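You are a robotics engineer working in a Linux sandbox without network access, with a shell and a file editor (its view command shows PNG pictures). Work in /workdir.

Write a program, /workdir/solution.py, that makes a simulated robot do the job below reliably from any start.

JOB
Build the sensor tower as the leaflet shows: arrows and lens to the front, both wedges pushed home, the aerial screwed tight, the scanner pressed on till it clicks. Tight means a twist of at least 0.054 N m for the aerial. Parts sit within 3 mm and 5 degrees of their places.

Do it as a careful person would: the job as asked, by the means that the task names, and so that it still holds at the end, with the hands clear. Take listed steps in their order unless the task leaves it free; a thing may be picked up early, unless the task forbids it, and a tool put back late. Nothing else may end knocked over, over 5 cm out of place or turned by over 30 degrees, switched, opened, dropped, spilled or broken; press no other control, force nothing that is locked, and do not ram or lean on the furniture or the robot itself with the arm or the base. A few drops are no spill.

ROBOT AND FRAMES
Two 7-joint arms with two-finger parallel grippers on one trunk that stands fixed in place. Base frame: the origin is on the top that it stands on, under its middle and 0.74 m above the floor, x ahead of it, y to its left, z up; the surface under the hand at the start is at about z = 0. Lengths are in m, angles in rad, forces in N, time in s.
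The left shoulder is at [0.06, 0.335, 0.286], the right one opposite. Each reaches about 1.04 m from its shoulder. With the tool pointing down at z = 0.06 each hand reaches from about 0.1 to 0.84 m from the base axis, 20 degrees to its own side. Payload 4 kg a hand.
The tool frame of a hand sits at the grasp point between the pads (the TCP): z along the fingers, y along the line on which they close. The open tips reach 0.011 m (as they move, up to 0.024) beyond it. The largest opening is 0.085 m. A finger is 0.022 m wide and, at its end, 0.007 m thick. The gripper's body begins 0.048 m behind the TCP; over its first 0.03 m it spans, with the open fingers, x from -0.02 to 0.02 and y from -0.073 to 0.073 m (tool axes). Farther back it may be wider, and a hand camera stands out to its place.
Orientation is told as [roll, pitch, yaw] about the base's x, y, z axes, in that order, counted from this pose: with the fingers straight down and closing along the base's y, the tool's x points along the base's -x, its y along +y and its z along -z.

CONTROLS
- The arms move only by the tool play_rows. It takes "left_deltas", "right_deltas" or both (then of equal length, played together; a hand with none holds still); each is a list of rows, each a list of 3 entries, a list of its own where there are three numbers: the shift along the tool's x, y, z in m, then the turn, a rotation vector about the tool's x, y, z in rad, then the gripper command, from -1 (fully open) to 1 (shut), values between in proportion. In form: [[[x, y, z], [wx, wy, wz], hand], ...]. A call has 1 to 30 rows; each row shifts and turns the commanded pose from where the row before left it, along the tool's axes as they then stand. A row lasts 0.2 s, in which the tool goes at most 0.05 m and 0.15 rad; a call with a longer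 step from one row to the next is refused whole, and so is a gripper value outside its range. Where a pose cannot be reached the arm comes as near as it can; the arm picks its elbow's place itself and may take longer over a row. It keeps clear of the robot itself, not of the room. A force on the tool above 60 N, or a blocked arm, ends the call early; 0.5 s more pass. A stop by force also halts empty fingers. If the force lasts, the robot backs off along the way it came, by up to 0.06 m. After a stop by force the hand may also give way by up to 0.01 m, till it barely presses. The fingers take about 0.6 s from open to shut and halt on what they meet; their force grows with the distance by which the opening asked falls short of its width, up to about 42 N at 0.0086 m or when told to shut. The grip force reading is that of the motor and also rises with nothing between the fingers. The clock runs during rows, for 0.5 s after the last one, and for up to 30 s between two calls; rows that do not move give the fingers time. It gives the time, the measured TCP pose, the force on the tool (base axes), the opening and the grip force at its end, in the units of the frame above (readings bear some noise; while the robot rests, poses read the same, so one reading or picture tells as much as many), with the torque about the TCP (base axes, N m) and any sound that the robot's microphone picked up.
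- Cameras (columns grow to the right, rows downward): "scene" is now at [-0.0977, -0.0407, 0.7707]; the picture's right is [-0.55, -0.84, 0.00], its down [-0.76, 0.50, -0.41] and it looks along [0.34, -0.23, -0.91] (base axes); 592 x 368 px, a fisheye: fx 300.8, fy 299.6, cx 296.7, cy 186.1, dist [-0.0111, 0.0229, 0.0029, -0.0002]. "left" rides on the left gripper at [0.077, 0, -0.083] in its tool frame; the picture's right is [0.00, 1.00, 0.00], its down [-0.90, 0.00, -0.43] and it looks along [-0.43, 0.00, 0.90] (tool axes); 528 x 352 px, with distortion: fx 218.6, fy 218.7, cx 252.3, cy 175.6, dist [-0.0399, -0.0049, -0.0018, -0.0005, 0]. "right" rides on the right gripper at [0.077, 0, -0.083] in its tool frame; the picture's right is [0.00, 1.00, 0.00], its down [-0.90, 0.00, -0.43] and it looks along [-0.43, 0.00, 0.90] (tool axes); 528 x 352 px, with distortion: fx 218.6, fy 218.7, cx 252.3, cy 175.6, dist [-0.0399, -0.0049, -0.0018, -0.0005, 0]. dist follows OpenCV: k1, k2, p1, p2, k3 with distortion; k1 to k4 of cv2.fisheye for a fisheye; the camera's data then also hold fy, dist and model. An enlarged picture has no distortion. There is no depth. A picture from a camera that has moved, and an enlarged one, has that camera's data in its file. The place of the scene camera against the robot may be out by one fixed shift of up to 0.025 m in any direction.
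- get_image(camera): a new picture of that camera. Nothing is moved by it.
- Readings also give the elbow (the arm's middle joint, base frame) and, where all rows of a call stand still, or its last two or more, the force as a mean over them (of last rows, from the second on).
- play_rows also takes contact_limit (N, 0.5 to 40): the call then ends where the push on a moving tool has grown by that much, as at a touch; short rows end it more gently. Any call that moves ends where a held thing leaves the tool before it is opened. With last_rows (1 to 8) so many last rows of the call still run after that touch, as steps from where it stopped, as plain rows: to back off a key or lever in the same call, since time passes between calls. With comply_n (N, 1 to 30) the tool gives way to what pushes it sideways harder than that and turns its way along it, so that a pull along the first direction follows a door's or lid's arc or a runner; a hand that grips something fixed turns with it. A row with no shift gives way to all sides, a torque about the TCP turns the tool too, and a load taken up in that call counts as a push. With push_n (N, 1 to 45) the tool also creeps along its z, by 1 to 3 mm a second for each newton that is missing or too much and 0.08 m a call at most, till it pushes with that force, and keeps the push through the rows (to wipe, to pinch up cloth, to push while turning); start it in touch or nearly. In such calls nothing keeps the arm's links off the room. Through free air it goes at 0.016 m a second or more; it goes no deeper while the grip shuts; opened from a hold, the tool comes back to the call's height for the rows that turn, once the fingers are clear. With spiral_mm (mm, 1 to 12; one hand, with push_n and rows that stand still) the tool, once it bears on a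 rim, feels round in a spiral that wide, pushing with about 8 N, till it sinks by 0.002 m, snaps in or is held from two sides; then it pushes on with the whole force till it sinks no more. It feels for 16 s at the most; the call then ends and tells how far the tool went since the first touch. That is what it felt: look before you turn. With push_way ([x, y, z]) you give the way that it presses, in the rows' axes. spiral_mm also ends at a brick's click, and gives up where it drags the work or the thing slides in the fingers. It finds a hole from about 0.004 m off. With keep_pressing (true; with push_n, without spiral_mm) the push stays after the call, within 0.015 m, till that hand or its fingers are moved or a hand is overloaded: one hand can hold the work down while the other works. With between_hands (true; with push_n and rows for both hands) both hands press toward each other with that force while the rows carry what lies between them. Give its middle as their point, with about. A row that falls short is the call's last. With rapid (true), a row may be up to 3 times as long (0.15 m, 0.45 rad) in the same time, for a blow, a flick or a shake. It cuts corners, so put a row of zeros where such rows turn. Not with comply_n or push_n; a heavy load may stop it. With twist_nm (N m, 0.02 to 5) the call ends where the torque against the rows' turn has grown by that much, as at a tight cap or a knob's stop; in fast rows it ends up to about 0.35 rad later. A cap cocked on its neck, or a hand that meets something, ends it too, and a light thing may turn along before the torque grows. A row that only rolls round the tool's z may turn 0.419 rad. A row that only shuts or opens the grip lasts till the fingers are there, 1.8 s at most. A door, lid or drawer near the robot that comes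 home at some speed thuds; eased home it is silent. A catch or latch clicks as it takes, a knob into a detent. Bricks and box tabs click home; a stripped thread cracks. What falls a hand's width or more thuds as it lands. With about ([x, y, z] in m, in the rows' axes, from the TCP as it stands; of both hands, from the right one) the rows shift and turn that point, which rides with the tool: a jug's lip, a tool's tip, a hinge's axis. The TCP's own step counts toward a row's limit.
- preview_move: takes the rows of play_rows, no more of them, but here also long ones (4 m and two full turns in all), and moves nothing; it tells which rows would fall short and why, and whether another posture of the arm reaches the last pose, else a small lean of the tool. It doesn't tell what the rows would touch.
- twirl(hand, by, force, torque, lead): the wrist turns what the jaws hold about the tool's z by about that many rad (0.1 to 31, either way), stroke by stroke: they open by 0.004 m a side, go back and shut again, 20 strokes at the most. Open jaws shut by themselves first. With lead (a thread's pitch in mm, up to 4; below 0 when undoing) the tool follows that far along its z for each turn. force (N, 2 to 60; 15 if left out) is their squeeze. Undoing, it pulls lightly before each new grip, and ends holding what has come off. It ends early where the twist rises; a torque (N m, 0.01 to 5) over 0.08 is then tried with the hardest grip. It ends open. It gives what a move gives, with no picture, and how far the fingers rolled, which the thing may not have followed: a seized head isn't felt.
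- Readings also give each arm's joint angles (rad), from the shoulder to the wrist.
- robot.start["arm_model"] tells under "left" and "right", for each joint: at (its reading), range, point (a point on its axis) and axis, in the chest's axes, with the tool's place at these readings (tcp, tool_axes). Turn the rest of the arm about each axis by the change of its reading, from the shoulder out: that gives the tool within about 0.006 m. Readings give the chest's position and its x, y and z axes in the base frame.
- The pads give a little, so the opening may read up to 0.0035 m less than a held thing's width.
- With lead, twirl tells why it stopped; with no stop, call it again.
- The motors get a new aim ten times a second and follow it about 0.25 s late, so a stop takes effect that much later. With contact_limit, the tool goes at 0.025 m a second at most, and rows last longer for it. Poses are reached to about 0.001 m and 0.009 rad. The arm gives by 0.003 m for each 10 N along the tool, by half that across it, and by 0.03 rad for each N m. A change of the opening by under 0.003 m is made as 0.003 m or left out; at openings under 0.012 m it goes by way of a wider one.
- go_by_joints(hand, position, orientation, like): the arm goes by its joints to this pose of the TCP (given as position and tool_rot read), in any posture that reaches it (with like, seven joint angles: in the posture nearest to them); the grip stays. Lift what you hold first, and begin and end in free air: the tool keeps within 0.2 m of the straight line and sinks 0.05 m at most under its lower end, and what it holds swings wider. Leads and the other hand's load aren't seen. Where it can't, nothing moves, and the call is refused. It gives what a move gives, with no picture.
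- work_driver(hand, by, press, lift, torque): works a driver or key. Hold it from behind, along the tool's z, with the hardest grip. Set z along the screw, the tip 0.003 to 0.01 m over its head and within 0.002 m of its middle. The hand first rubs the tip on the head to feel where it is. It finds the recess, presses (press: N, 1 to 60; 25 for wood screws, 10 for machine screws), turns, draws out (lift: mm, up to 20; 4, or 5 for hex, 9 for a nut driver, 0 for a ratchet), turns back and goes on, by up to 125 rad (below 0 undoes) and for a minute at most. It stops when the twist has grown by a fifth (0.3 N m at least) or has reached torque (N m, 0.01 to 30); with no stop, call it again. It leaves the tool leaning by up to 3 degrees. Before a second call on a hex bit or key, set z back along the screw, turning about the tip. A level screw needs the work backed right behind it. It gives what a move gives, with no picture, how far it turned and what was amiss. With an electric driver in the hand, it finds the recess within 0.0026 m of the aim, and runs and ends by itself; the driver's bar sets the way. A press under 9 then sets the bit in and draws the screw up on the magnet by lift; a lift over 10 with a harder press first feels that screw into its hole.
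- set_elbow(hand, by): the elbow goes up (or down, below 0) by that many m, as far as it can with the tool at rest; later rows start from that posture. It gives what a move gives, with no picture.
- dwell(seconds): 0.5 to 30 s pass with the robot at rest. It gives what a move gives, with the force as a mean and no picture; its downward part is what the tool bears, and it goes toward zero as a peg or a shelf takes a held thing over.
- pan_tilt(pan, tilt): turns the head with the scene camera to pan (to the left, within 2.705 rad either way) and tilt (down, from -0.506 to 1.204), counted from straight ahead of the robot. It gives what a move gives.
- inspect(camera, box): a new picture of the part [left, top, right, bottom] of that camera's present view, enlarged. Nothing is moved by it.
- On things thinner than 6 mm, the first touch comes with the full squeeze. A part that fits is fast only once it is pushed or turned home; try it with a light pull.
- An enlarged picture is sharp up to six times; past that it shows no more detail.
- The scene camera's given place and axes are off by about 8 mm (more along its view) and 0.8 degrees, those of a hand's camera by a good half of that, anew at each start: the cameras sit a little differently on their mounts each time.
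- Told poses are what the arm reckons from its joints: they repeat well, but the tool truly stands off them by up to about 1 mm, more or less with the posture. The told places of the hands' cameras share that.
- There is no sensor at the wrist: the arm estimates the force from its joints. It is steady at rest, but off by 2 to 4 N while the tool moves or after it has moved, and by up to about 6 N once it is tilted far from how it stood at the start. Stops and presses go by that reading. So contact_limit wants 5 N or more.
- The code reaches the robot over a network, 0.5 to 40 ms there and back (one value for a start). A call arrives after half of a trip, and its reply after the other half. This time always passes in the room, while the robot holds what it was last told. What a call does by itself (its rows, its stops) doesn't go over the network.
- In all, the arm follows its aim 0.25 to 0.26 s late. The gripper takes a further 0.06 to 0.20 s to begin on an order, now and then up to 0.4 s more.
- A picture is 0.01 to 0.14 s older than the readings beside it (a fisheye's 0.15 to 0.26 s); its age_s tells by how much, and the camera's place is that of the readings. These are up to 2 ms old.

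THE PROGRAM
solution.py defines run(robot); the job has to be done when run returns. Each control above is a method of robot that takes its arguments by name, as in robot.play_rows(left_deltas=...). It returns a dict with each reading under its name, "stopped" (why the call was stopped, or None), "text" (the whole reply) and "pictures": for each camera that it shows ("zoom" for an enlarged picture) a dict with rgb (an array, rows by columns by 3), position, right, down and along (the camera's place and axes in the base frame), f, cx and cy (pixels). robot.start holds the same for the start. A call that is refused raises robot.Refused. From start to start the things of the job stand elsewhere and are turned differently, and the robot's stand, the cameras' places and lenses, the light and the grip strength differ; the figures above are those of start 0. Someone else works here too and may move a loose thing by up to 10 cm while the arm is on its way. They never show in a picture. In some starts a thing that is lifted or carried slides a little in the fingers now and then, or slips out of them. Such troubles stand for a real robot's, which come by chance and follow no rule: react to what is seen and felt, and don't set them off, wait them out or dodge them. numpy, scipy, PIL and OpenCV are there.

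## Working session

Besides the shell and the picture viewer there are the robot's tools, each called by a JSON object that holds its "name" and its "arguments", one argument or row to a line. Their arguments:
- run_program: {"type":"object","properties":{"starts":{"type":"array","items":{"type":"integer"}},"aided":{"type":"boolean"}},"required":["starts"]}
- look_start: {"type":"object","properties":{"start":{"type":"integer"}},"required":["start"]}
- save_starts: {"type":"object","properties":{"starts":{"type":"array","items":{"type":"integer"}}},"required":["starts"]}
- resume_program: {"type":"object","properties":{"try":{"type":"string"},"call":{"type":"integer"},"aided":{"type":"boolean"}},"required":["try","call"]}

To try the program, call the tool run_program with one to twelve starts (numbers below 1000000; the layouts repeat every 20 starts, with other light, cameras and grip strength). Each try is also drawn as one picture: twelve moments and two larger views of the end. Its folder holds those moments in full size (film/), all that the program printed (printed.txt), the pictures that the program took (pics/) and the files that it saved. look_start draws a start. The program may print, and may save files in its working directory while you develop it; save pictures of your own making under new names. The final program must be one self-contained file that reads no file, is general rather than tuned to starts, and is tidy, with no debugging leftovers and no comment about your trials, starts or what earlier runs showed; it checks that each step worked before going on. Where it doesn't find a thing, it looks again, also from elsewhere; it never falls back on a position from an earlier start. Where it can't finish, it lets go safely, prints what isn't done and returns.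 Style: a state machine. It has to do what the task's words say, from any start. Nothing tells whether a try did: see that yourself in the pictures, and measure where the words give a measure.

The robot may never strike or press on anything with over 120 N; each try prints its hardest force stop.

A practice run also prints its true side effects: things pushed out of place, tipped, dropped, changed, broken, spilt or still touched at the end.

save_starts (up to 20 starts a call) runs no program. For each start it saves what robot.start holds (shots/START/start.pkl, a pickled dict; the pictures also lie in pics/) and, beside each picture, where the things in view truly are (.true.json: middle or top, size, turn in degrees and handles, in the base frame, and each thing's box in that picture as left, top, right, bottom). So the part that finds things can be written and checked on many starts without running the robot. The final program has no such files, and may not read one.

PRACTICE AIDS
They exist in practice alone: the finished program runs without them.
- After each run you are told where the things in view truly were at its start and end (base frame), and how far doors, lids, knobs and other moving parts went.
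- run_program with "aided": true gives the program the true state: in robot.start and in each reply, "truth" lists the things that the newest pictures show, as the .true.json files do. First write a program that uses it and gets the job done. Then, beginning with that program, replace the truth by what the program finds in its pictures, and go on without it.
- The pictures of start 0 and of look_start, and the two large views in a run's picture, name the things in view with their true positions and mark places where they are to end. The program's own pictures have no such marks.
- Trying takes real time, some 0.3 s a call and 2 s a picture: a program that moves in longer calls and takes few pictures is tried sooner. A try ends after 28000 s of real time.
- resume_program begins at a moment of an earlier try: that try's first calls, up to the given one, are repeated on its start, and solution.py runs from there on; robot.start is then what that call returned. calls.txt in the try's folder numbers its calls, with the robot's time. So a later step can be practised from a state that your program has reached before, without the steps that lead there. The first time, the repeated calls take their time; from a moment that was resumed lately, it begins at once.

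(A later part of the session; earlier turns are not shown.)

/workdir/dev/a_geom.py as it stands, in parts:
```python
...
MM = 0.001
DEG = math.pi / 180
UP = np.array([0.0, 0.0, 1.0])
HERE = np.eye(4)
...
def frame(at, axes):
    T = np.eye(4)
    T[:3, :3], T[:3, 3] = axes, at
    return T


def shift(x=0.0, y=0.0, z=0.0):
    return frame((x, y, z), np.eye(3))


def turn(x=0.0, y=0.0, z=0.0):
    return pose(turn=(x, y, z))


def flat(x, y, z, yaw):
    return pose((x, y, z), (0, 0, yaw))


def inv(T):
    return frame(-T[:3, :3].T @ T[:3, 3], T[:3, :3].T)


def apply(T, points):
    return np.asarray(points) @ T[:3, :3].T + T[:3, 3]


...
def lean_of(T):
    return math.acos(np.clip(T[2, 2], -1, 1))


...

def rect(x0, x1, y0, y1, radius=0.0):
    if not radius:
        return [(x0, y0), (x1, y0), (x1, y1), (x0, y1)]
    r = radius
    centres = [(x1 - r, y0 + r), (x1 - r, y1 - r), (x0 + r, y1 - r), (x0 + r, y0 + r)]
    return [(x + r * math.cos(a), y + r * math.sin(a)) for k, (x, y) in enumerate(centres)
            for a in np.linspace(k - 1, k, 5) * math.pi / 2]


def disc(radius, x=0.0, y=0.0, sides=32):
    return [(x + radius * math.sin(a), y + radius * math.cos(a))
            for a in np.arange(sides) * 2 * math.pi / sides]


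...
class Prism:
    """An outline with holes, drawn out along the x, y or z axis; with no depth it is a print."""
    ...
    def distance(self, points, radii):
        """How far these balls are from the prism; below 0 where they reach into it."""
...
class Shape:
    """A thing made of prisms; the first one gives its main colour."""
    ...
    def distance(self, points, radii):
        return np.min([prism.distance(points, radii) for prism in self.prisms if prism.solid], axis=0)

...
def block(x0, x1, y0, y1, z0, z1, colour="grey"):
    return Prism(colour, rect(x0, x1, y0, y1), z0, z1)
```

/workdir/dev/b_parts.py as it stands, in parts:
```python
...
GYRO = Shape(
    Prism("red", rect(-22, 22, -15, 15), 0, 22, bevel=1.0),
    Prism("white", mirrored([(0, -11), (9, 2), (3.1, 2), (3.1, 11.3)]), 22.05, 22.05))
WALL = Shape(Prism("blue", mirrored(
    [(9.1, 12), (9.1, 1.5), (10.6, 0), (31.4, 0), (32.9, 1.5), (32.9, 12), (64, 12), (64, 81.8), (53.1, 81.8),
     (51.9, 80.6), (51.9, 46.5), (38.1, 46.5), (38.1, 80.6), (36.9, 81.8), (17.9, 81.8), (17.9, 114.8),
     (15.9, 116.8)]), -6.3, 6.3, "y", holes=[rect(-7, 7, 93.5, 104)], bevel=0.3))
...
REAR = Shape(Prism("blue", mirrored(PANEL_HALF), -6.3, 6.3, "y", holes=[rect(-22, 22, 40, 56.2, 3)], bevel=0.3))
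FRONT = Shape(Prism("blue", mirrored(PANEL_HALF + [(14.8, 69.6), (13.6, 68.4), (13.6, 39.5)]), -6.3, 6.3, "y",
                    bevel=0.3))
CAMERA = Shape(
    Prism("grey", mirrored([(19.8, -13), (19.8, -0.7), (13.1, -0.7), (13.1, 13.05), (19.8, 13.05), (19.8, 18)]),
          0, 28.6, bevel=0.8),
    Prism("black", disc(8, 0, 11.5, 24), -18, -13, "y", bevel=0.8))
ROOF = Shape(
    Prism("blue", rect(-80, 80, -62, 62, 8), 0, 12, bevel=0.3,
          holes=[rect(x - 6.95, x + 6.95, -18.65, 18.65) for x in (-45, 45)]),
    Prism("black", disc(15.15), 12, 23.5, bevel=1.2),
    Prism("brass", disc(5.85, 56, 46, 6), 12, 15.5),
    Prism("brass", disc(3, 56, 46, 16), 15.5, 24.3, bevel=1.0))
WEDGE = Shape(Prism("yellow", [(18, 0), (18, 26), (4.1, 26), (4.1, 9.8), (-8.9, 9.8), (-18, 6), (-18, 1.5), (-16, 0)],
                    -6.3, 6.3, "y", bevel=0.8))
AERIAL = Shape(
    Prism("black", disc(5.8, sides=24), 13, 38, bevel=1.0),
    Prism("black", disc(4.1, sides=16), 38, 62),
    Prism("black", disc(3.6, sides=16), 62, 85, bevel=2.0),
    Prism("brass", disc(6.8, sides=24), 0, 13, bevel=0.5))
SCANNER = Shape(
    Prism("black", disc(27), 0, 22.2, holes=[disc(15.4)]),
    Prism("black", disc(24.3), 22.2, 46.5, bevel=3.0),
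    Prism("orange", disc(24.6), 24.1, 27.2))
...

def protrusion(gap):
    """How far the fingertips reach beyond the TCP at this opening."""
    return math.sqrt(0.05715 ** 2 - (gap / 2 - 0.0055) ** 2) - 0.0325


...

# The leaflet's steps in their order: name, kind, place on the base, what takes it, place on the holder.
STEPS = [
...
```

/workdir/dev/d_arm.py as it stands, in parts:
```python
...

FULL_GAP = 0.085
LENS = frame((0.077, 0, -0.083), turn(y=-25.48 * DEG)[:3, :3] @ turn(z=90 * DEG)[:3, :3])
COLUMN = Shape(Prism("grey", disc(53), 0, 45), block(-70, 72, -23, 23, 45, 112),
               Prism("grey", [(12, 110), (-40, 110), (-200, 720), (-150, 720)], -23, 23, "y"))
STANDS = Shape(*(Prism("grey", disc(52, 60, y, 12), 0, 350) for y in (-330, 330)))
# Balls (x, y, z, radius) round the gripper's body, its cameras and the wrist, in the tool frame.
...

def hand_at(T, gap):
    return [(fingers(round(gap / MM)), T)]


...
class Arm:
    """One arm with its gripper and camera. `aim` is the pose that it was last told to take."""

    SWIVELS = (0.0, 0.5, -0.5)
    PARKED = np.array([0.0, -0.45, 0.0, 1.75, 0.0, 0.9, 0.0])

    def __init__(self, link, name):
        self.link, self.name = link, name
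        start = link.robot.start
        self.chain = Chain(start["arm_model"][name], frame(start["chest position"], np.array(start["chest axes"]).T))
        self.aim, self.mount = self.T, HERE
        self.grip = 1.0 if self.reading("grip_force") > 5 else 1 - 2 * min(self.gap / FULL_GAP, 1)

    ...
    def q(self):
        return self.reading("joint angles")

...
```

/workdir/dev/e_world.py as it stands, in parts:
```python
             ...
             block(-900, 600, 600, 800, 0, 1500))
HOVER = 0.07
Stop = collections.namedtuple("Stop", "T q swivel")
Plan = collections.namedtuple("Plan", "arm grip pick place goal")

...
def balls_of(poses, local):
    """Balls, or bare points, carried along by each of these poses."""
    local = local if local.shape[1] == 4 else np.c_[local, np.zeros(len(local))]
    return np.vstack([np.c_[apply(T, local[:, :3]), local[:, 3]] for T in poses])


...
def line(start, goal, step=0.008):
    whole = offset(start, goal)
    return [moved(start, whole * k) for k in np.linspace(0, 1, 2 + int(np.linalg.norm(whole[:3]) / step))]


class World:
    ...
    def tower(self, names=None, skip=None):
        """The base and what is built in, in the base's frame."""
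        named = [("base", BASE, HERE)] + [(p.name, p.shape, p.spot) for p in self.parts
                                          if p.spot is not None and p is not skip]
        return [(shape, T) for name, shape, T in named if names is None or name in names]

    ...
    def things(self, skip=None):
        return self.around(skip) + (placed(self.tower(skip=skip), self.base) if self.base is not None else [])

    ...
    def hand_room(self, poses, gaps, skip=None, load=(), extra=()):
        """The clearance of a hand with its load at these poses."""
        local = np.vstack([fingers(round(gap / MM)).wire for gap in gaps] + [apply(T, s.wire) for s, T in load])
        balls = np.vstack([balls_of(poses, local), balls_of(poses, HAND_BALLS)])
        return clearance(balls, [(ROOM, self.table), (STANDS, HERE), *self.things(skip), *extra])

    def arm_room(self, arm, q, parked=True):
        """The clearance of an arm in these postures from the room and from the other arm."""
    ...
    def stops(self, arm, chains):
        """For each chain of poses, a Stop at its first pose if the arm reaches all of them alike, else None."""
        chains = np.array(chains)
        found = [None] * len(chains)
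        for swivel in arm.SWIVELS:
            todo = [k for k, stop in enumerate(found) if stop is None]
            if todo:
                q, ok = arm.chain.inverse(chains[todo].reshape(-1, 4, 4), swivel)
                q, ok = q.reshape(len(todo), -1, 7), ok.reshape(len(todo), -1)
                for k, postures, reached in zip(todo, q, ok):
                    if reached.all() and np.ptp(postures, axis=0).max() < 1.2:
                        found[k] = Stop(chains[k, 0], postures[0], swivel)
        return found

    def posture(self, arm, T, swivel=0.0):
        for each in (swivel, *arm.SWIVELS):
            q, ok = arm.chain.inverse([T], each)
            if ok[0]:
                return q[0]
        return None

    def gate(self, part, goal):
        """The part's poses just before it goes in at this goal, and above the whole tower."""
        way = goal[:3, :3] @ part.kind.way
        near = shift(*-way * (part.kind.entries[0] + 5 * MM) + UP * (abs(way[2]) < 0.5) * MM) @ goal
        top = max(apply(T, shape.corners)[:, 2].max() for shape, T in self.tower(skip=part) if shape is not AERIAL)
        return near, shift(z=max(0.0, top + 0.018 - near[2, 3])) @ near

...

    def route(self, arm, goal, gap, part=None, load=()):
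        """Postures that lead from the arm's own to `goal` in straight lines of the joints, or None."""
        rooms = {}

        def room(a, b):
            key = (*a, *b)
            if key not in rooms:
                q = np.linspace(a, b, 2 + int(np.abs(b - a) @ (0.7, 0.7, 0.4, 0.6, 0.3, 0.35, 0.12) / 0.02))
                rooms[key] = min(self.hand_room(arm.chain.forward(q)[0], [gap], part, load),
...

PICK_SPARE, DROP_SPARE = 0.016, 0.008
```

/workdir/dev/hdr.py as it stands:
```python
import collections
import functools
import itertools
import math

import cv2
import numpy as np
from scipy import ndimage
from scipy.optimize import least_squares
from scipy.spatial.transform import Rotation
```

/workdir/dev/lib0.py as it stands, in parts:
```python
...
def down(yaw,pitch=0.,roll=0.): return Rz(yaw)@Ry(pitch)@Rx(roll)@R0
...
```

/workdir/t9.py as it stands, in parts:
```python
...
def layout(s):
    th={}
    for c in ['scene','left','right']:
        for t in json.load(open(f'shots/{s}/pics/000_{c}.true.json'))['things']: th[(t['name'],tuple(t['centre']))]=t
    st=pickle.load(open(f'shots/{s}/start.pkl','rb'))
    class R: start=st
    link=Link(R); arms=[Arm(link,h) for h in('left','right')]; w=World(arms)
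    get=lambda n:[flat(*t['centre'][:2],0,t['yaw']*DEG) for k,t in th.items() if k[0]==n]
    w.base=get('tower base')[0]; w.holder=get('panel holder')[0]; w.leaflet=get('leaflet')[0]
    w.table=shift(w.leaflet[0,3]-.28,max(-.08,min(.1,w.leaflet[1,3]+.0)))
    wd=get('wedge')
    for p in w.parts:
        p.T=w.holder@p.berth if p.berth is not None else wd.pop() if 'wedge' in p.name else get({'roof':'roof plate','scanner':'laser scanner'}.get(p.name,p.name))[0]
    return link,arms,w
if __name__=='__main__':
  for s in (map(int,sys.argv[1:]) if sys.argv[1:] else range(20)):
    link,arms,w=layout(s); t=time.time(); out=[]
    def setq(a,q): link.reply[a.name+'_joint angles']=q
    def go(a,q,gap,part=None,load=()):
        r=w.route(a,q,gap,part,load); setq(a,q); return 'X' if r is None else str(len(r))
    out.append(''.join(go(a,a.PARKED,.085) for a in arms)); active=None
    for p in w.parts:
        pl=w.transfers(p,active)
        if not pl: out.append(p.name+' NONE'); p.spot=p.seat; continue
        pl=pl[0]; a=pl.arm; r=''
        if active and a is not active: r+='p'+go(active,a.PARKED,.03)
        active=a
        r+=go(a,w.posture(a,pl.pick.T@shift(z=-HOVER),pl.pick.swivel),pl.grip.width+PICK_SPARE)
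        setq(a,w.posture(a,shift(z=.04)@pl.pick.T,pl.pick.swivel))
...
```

```bash
cd /workdir && python3 - <<'E'
s=open('dev/b_parts.py').read()
a=s.index('\n\ndef protrusion'); b=s.index('# The leaflet\'s steps')
s=s[:a]+'''

# The gripper, in the tool frame. The balls (x, y, z, radius) go round its body, its cameras and the wrist.
FULL_GAP = 0.085
DOWN = frame((0, 0, 0), np.diag([-1.0, 1.0, -1.0]))
HAND_BALLS = MM * np.array(
    [(0, y, -68, 21) for y in (-20, 0, 20)] + [(0, 0, z, 41) for z in (-112, -135)]
    + [(0, 0, z, 46) for z in range(-160, -300, -27)] + [(82, y, -98, 23) for y in (-8, 8)]
    + [(50, 0, -105, 20), (-42, 0, -100, 23)] + [(62, y, -154, 24) for y in (-28, 0, 28)], float)


def protrusion(gap):
    """How far the fingertips reach beyond the TCP at this opening."""
    return math.sqrt(0.05715 ** 2 - (gap / 2 - 0.0055) ** 2) - 0.0325


@functools.lru_cache(None)
def fingers(gap_mm):
    """Both fingers at this opening."""
    y, tip, shut = gap_mm / 2, protrusion(gap_mm * MM) / MM, 1 - gap_mm * MM / FULL_GAP
    knuckle = [(y + 2, tip - 37.5), (y + 14, tip - 37.5), (y + 31, tip - 47), (69 - 8 * shut, 26 * shut - 86),
               (64 - 6 * shut, 22 * shut - 94), (8, -90), (8, -72)]
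    outlines = [(rect(y, y + 7, tip - 37.5, tip), 11), (rect(y + 7, y + 13, tip - 37.5, tip - 6.5), 7.5),
                (knuckle, 18), (knuckle, 6)]
    return Shape(*(Prism("black", [(side * a, b) for a, b in outline], -half, half, "x")
                   for outline, half in outlines for side in (-1, 1)))


class Grip:
    """A way to hold a part: the middle of the pads' touch, the width between them, how far the fingertips
    go beyond that middle (all in mm), and the tool's axes."""

    def __init__(self, at, width, depth, axes, cost):
        self.touch, self.width, self.cost = np.array(at) * MM, width * MM, cost
        self.T = shift(*self.touch) @ axes @ shift(z=depth * MM - protrusion(self.width))


def from_above(at, width, depth, yaws=(0, 180), leans=(0, 12, -12, 24, -24, 36, -36), cost=0.0):
    return [Grip(at, width, depth, turn(z=yaw * DEG) @ turn(y=lean * DEG) @ DOWN, cost)
            for yaw in yaws for lean in leans]


def all_round(at, width, depth, axis):
    """The grips that close along this axis of the part, from every side."""
    onto = {"x": turn(z=90 * DEG), "y": HERE, "z": turn(x=90 * DEG)}[axis]
    return [Grip(at, width, depth, onto @ turn(y=lean * DEG) @ turn(z=flip * DEG) @ DOWN, 0.5)
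            for lean in ROUND for flip in (0, 180)]


def resting(shape, up):
    """The pose of a shape that lies on z = 0 with its middle over the origin and this side of it up."""
    R = frame((0, 0, 0), Rotation.align_vectors([UP], [up])[0].as_matrix())
    return shift(*-apply(R, shape.middle)[:2], -apply(R, shape.a)[:, 2].min()) @ R


ROUND = range(0, 360, 15)
SIDES = [(0, 1, 0), (0, -1, 0), (1, 0, 0), (-1, 0, 0), (0, 0, -1)]
STEEPEST = 52 * DEG


class Kind:
    """What is the same for all parts of one kind.

    grips: those it can be built in with; shifts: further ones, good for moving it or turning it over;
    entries: the distances (mm) from its seat at which it meets what takes it; way: its way in;
    turns: the yaws at which it looks the same; sides: those that may be up when it has fallen."""

    def __init__(self, shape, grips, shifts, entries, way=(0, 0, -1), turns=(0,), sides=SIDES):
        self.shape, self.grips, self.shifts = shape, grips, shifts
        self.entries, self.way = np.array(entries) * MM, np.array(way, float)
        self.turns, self.round = [turn(z=yaw * DEG) for yaw in turns], len(turns) > 2
        self.rests = [resting(shape, up) for up in [UP, *sides]]

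    @functools.cached_property
    def all_grips(self):
        """The grips with which nothing but the pads touches the part."""
        def free(grip):
            hand = np.vstack([HAND_BALLS, bare(fingers(round(grip.width / MM) + 2).wire)])
            return self.shape.distance(apply(grip.T, hand[:, :3]), hand[:, 3]).min() > 0
        return self.grips + [grip for grip in self.shifts if free(grip)]

    def usable(self, T, grip):
        """Whether this grip can be had on a part that lies on the table at T."""
        tool = T @ grip.T
        return (lean_of(tool @ DOWN) < STEEPEST
                and apply(tool, fingers(round(grip.width / MM)).wire)[:, 2].min() > 0.7 * MM)

    @functools.cached_property
    def turnings(self):
        """For each way to lie, how often the part has to be put down anew before it stands upright."""
        usable = np.array([[any(self.usable(rest @ S, grip) for S in (self.turns if self.round else [HERE]))
                            for grip in self.all_grips] for rest in self.rests])
        return shortest_path(np.float64(usable @ usable.T), indices=0)


KINDS = {
    "gyro": Kind(
        GYRO, from_above((0, 0, 16), 30, 6.5) + from_above((0, 0, 16), 44, 6.5, (90, 270)),
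        [grip for axis, width in zip("xyz", (44, 30, 22)) for grip in all_round((0, 0, 11), width, 1.5, axis)],
        [5.5]),
    "wall": Kind(
        WALL, from_above((0, 0, 107), 12.6, 14),
        all_round((0, 0, 100), 35.8, -3.5, "x") + all_round((0, 0, 100), 35.8, 4, "x")
        + [grip for x in (-50, 0, 50) for grip in all_round((x, 0, 30), 12.6, 10, "y")],
        [12], turns=(0, 180)),
    "rear panel": Kind(
        REAR, from_above((0, 0, 60), 12.6, 18),
        [grip for x in (-48, 48) for grip in all_round((x, 0, 53), 12.6, 9, "y")]
        + [grip for x in (-25, 25) for depth in (-3.5, 4) for grip in all_round((x, 0, 34.8), 69.6, depth, "z")],
        [70, 34.5], turns=(0, 180)),
    "front panel": Kind(
        FRONT, from_above((0, 0, 33), 12.6, 7.5, leans=[0])
        + from_above((22, 0, 58), 12.6, 11, cost=0.7) + from_above((-22, 0, 58), 12.6, 11, cost=0.7),
        [grip for x in (-48, 48) for grip in all_round((x, 0, 53), 12.6, 9, "y")]
        + [grip for x in (-25, 25) for depth in (-3.5, 4) for grip in all_round((x, 0, 34.8), 69.6, depth, "z")],
        [70, 34.5], turns=(0, 180)),
    "camera": Kind(
        CAMERA, from_above((0, 2.5, 25), 31, 4),
        all_round((0, -3, 14.3), 39.6, 3, "x") + all_round((0, 2, 14.3), 28.6, 3, "z"), [30]),
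    "roof": Kind(ROOF, from_above((0, 0, 19), 30.3, 5.3, ROUND, [0]), [], [35], sides=[]),
    "wedge": Kind(
        WEDGE, from_above((16.5, 0, 16), 12.6, 9),
        all_round((10, 0, 11), 12.6, 1.5, "y") + all_round((11, 0, 13), 26, -3.5, "z")
        + all_round((11, 0, 22), 13.9, -3.5, "x") + all_round((0, 0, 4), 36, -3.5, "x"),
        [22.1], way=(-1, 0, 0), sides=SIDES[:3] + [(0.67, 0, -0.74)]),
    "aerial": Kind(
        AERIAL, from_above((0, 0, 32), 11.6, 7, [0], [0]), all_round((0, 0, 26), 11.6, -3.5, "y"),
        [8.8], turns=ROUND, sides=[(1, 0, 0.04)]),
    "scanner": Kind(
        SCANNER, from_above((0, 0, 37), 48.6, 8), all_round((0, 0, 15), 54, 3, "y"),
        [11.5], turns=ROUND, sides=[(1, 0, 0), (0, 0, -1)]),
}

'''+s[b:]
open('dev/b_parts.py','w').write(s)
s=open('dev/a_geom.py').read()
s=s.replace('''def rect(x0''','''def bare(points):
    """Points as balls of no size."""
    return np.c_[points, np.zeros(len(points))]


def rect(x0''',1)
open('dev/a_geom.py','w').write(s)
s=open('dev/d_arm.py').read()
s=s.replace('FULL_GAP = 0.085\n','')
a=s.index('STANDS ='); b=s.index('def hand_at')
s=s[:a]+'''STANDS = Shape(*(prism for y in (-330, 330)
                 for prism in (Prism("grey", disc(47, 60, y), 0, 240), block(13, 107, y - 62, y + 62, 240, 335))))


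'''+s[b:]
s=s.replace('PARKED = np.array([0.0, -0.45, 0.0, 1.75, 0.0, 0.9, 0.0])','PARKED = np.array([0.0, -0.45, 0.0, 1.65, 0.0, 0.65, 0.0])')
open('dev/d_arm.py','w').write(s)
s=open('dev/hdr.py').read()
s=s.replace('from scipy.spatial','from scipy.sparse.csgraph import shortest_path\nfrom scipy.spatial')
open('dev/hdr.py','w').write(s)

s=open('dev/e_world.py').read()
s=s.replace('''HOVER = 0.07
''','''HOVER = 0.07  # how far back from a grip the hand stands to look
PICK_SPARE, DROP_SPARE = 0.016, 0.008  # how much wider than the part the fingers open
''').replace('\n\nPICK_SPARE, DROP_SPARE = 0.016, 0.008\n','')
s=s.replace('''Plan = collections.namedtuple("Plan", "arm grip pick place goal")''','''Goal = collections.namedtuple("Goal", "T near over turn cost")  # turn: against the seat; None on the table
Plan = collections.namedtuple("Plan", "arm grip pick place goal")''')
s=s.replace('''    """Balls, or bare points, carried along by each of these poses."""
    local = local if local.shape[1] == 4 else np.c_[local, np.zeros(len(local))]
''','''    """Balls carried along by each of these poses."""
''').replace("balls = np.vstack([balls_of(poses, local), balls_of(poses, HAND_BALLS)])","balls = balls_of(poses, np.vstack([bare(local), HAND_BALLS]))")
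a=s.index('    def gate('); b=s.index('    def route(')
s=s[:a]+'''    def seat(self, part, S):
        """The part's goal in the tower, with its poses just before it goes in and above the whole tower."""
        T = self.base @ part.seat @ S
        way = T[:3, :3] @ part.kind.way
        near = shift(*-way * (part.kind.entries[0] + 5 * MM) + UP * (abs(way[2]) < 0.5) * MM) @ T
        top = max(apply(P, shape.corners)[:, 2].max() for shape, P in self.tower(skip=part) if shape is not AERIAL)
        return Goal(T, near, shift(z=max(0.0, top + 0.018 - near[2, 3])) @ near, S, 0.0)

    def free_spots(self, part, count=8):
        """Places on the table, handy for both arms, where the part can be put down."""
        spots = np.mgrid[0.1:0.55:0.03, -0.5:0.52:0.03].reshape(2, -1).T
        spots = spots[np.all(np.abs(spots - self.table[:2, 3]) < (0.3, 0.5), axis=1)]
        balls = np.c_[spots, np.full(len(spots), 0.02), np.full(len(spots), part.shape.radius)]
        room = np.min([shape.distance(apply(inv(T), balls[:, :3]), balls[:, 3])
                       for shape, T in [(STANDS, HERE), *self.things(part)]], axis=0)
        reach = np.array([np.linalg.norm(spots - arm.chain.points[1, :2], axis=1) for arm in self.arms])
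        costs = np.abs(reach - 0.42).min(0) + 2 * np.maximum(reach.max(0) - 0.62, 0) - 6 * np.minimum(room, 0.06)
        chosen = []
        for k in np.argsort(costs):
            if room[k] > 0.005 and all(np.linalg.norm(spots[k] - spot) > 0.06 for spot, _ in chosen):
                chosen.append((spots[k], 2 * costs[k]))
        return chosen[:count]

    def pick_room(self, part, T, width):
        return self.hand_room(line(T, T @ shift(z=-HOVER), 0.012), [width, min(width + PICK_SPARE, FULL_GAP)], part)

    def picks(self, part, arm, grips):
        """The pairs of a grip and a Stop with which this arm reaches the part."""
        starts = part.kind.turns if part.kind.round else [HERE]
        tools = [(grip, part.T @ S @ grip.T) for grip in grips for S in starts]
        tools = [(grip, T) for grip, T in tools if lean_of(T @ DOWN) < STEEPEST]
        stops = self.stops(arm, [(T, T @ shift(z=-HOVER), shift(z=0.04) @ T) for _, T in tools])
        return [(grip, stop) for (grip, _), stop in zip(tools, stops) if stop]

    def places(self, arm, grips, goals):
        """For each grip, the pairs of a goal and a Stop with which this arm reaches it."""
        tools = [(grip, goal) for grip in grips for goal in goals if lean_of(goal.T @ grip.T @ DOWN) < STEEPEST]
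        stops = self.stops(arm, [[P @ grip.T for P in goal[:3]] + [goal.T @ grip.T @ shift(z=-HOVER)]
                                 for grip, goal in tools])
        found = collections.defaultdict(list)
        for (grip, goal), stop in zip(tools, stops):
            if stop:
                found[grip].append((goal, stop))
        return found

    def plans(self, part, picks, goals, active):
        """Yields the workable ways from these picks, given for each arm, to these goals, the best first."""
        def effort(stop):
            lean = lean_of(stop.T @ DOWN)
            return 1.5 * lean + 0.25 * (lean > 0.1) + abs(stop.swivel) + 2 * max(0, 0.9 - stop.q[3])

        def room(plan, stop):
            if id(stop) not in rooms:
                width = plan.grip.width
                if stop is plan.pick:
                    hand = self.pick_room(part, stop.T, width) - 0.5 * MM
                else:
                    poses = [*line(stop.T, stop.T @ shift(z=-HOVER), 0.012), *line(stop.T, plan.goal.near @ plan.grip.T)]
                    hand = self.hand_room(poses, [width, min(width + DROP_SPARE, FULL_GAP)], part)
                rooms[id(stop)] = min(hand, self.arm_room(plan.arm, stop.q[None]))
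            return rooms[id(stop)]

        rooms, queue = {}, []
        for arm, reached in zip(self.arms, picks):
            places = self.places(arm, list(dict.fromkeys(grip for grip, _ in reached)), goals)
            for grip, pick in reached:
                fixed = grip.cost + 0.3 * (arm is not active) + effort(pick) + 0.05 * np.abs(pick.q - arm.q).max()
                for goal, place in places[grip]:
                    cost = (fixed + goal.cost + effort(place) + 0.15 * np.abs(place.q - pick.q).max()
                            + 0.2 * abs(place.q[6]) * (part.shape is AERIAL))
                    queue.append((cost, len(queue), False, Plan(arm, grip, pick, place, goal)))
        heapq.heapify(queue)
        while queue:
            cost, number, checked, plan = heapq.heappop(queue)
            if checked:
                yield plan
            elif room(plan, plan.pick) > 0 and room(plan, plan.place) > 0.3 * MM:
                tight = sum(max(0, 0.008 - room(plan, stop)) for stop in (plan.pick, plan.place))
                heapq.heappush(queue, (cost + 80 * tight, number, True, plan))

    def direct(self, part, active):
        """Yields the ways to take the part from where it lies straight to its seat."""
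        picks = [self.picks(part, arm, part.kind.grips) for arm in self.arms]
        return self.plans(part, picks, [self.seat(part, S) for S in part.kind.turns], active)

    def staged(self, part, active):
        """Yields the ways to put the part down where it is easier to take, or nearer to upright."""
        kind = part.kind
        picks = [[(grip, stop) for grip, stop in self.picks(part, arm, kind.all_grips)
                  if self.pick_room(part, stop.T, grip.width) > 0.5 * MM] for arm in self.arms]
        for rest in np.argsort(kind.turnings):
            poses = [kind.rests[rest] @ S for S in (kind.turns if kind.round and rest else [HERE])]
            fit = [[(grip, stop) for grip, stop in reached if any(kind.usable(T, grip) for T in poses)]
                   for reached in picks]
            fit = [sorted(reached, key=lambda pair: lean_of(pair[1].T @ DOWN))[:12] for reached in fit]
            if not any(fit) or np.isinf(kind.turnings[rest]):
                continue
            goals = [(flat(*spot, 0, yaw * DEG) @ T, cost) for spot, cost in self.free_spots(part)
                     for yaw in range(0, 360, 30) for T in poses[::2]]
            goals = [Goal(T, shift(z=0.01) @ T, shift(z=0.05) @ T, None, cost) for T, cost in goals]
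            tried, lies = set(), part.T
            for plan in self.plans(part, fit, goals, active):
                if id(plan.goal) not in tried and len(tried) < 25:
                    tried.add(id(plan.goal))
                    part.T = plan.goal.T
                    helps = rest or next(self.direct(part, plan.arm), None)
                    part.T = lies
                    if helps:
                        yield plan

'''+s[b:]
s=s.replace('''        chains = np.array(chains)
''','''        chains = np.array(chains)
''')
open('dev/e_world.py','w').write(s)
s=open('dev/hdr.py').read().replace('import itertools','import heapq\nimport itertools'); open('dev/hdr.py','w').write(s)
s=open('t9.py').read()
a=s.index('    for p in w.parts:\n        pl=')
s=s[:a]+'''    for p in w.parts:
      for hop in range(4):
        pl=next(itertools.chain(w.direct(p,active),w.staged(p,active)),None)
        if not pl: out.append(p.name+' NONE'); p.spot=p.seat; break
        a=pl.arm; r=''
        if active and a is not active: r+='p'+go(active,a.PARKED,.03)
        active=a
        r+=go(a,w.posture(a,pl.pick.T@shift(z=-HOVER),pl.pick.swivel),pl.grip.width+PICK_SPARE)
        setq(a,w.posture(a,shift(z=.04)@pl.pick.T,pl.pick.swivel))
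        r+=go(a,w.posture(a,pl.goal.over@pl.grip.T,pl.place.swivel),pl.grip.width,p,[(p.shape,inv(pl.grip.T))])
        setq(a,w.posture(a,pl.place.T@shift(z=-HOVER),pl.place.swivel))
        ln=round(lean_of(pl.pick.T@DOWN)/DEG)
        out.append(f"{p.name[:2]}:{a.name[0].upper()}{'/%d'%ln if ln else ''}{'o' if abs(pl.grip.touch[0])>.02 else ''}{'s' if pl.pick.swivel or pl.place.swivel else ''}-{r}"+('' if pl.goal.turn is not None else '>STAGE'))
        if pl.goal.turn is not None: p.spot=p.seat; break
        p.T=pl.goal.T
    print(s,'%.0fs'%(time.time()-t),' '.join(out))
'''
s=s.replace("if __name__=='__main__':\n","if __name__=='__main__':\n  print({n:(k.turnings,len(k.all_grips)) for n,k in KINDS.items()})\n")
open('t9.py','w').write(s)
E
python3 t9.py
```

```text
<string>:140: DeprecationWarning: Conversion of an array with ndim > 0 to a scalar is deprecated, and will error in future. Ensure you extract a single element from your array before performing this operation. (Deprecated NumPy 1.25.)
Traceback (most recent call last):
  File "/workdir/t9.py", line 18, in <module>
    print({n:(k.turnings,len(k.all_grips)) for n,k in KINDS.items()})
              ^^^^^^^^^^
  File "<string>", line 140, in turnings
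  File "scipy/sparse/csgraph/_shortest_path.pyx", line 229, in scipy.sparse.csgraph._shortest_path.shortest_path
  File "scipy/sparse/csgraph/_tools.pyx", line 141, in scipy.sparse.csgraph._tools.csgraph_masked_from_dense
ValueError: graph should have two dimensions
```

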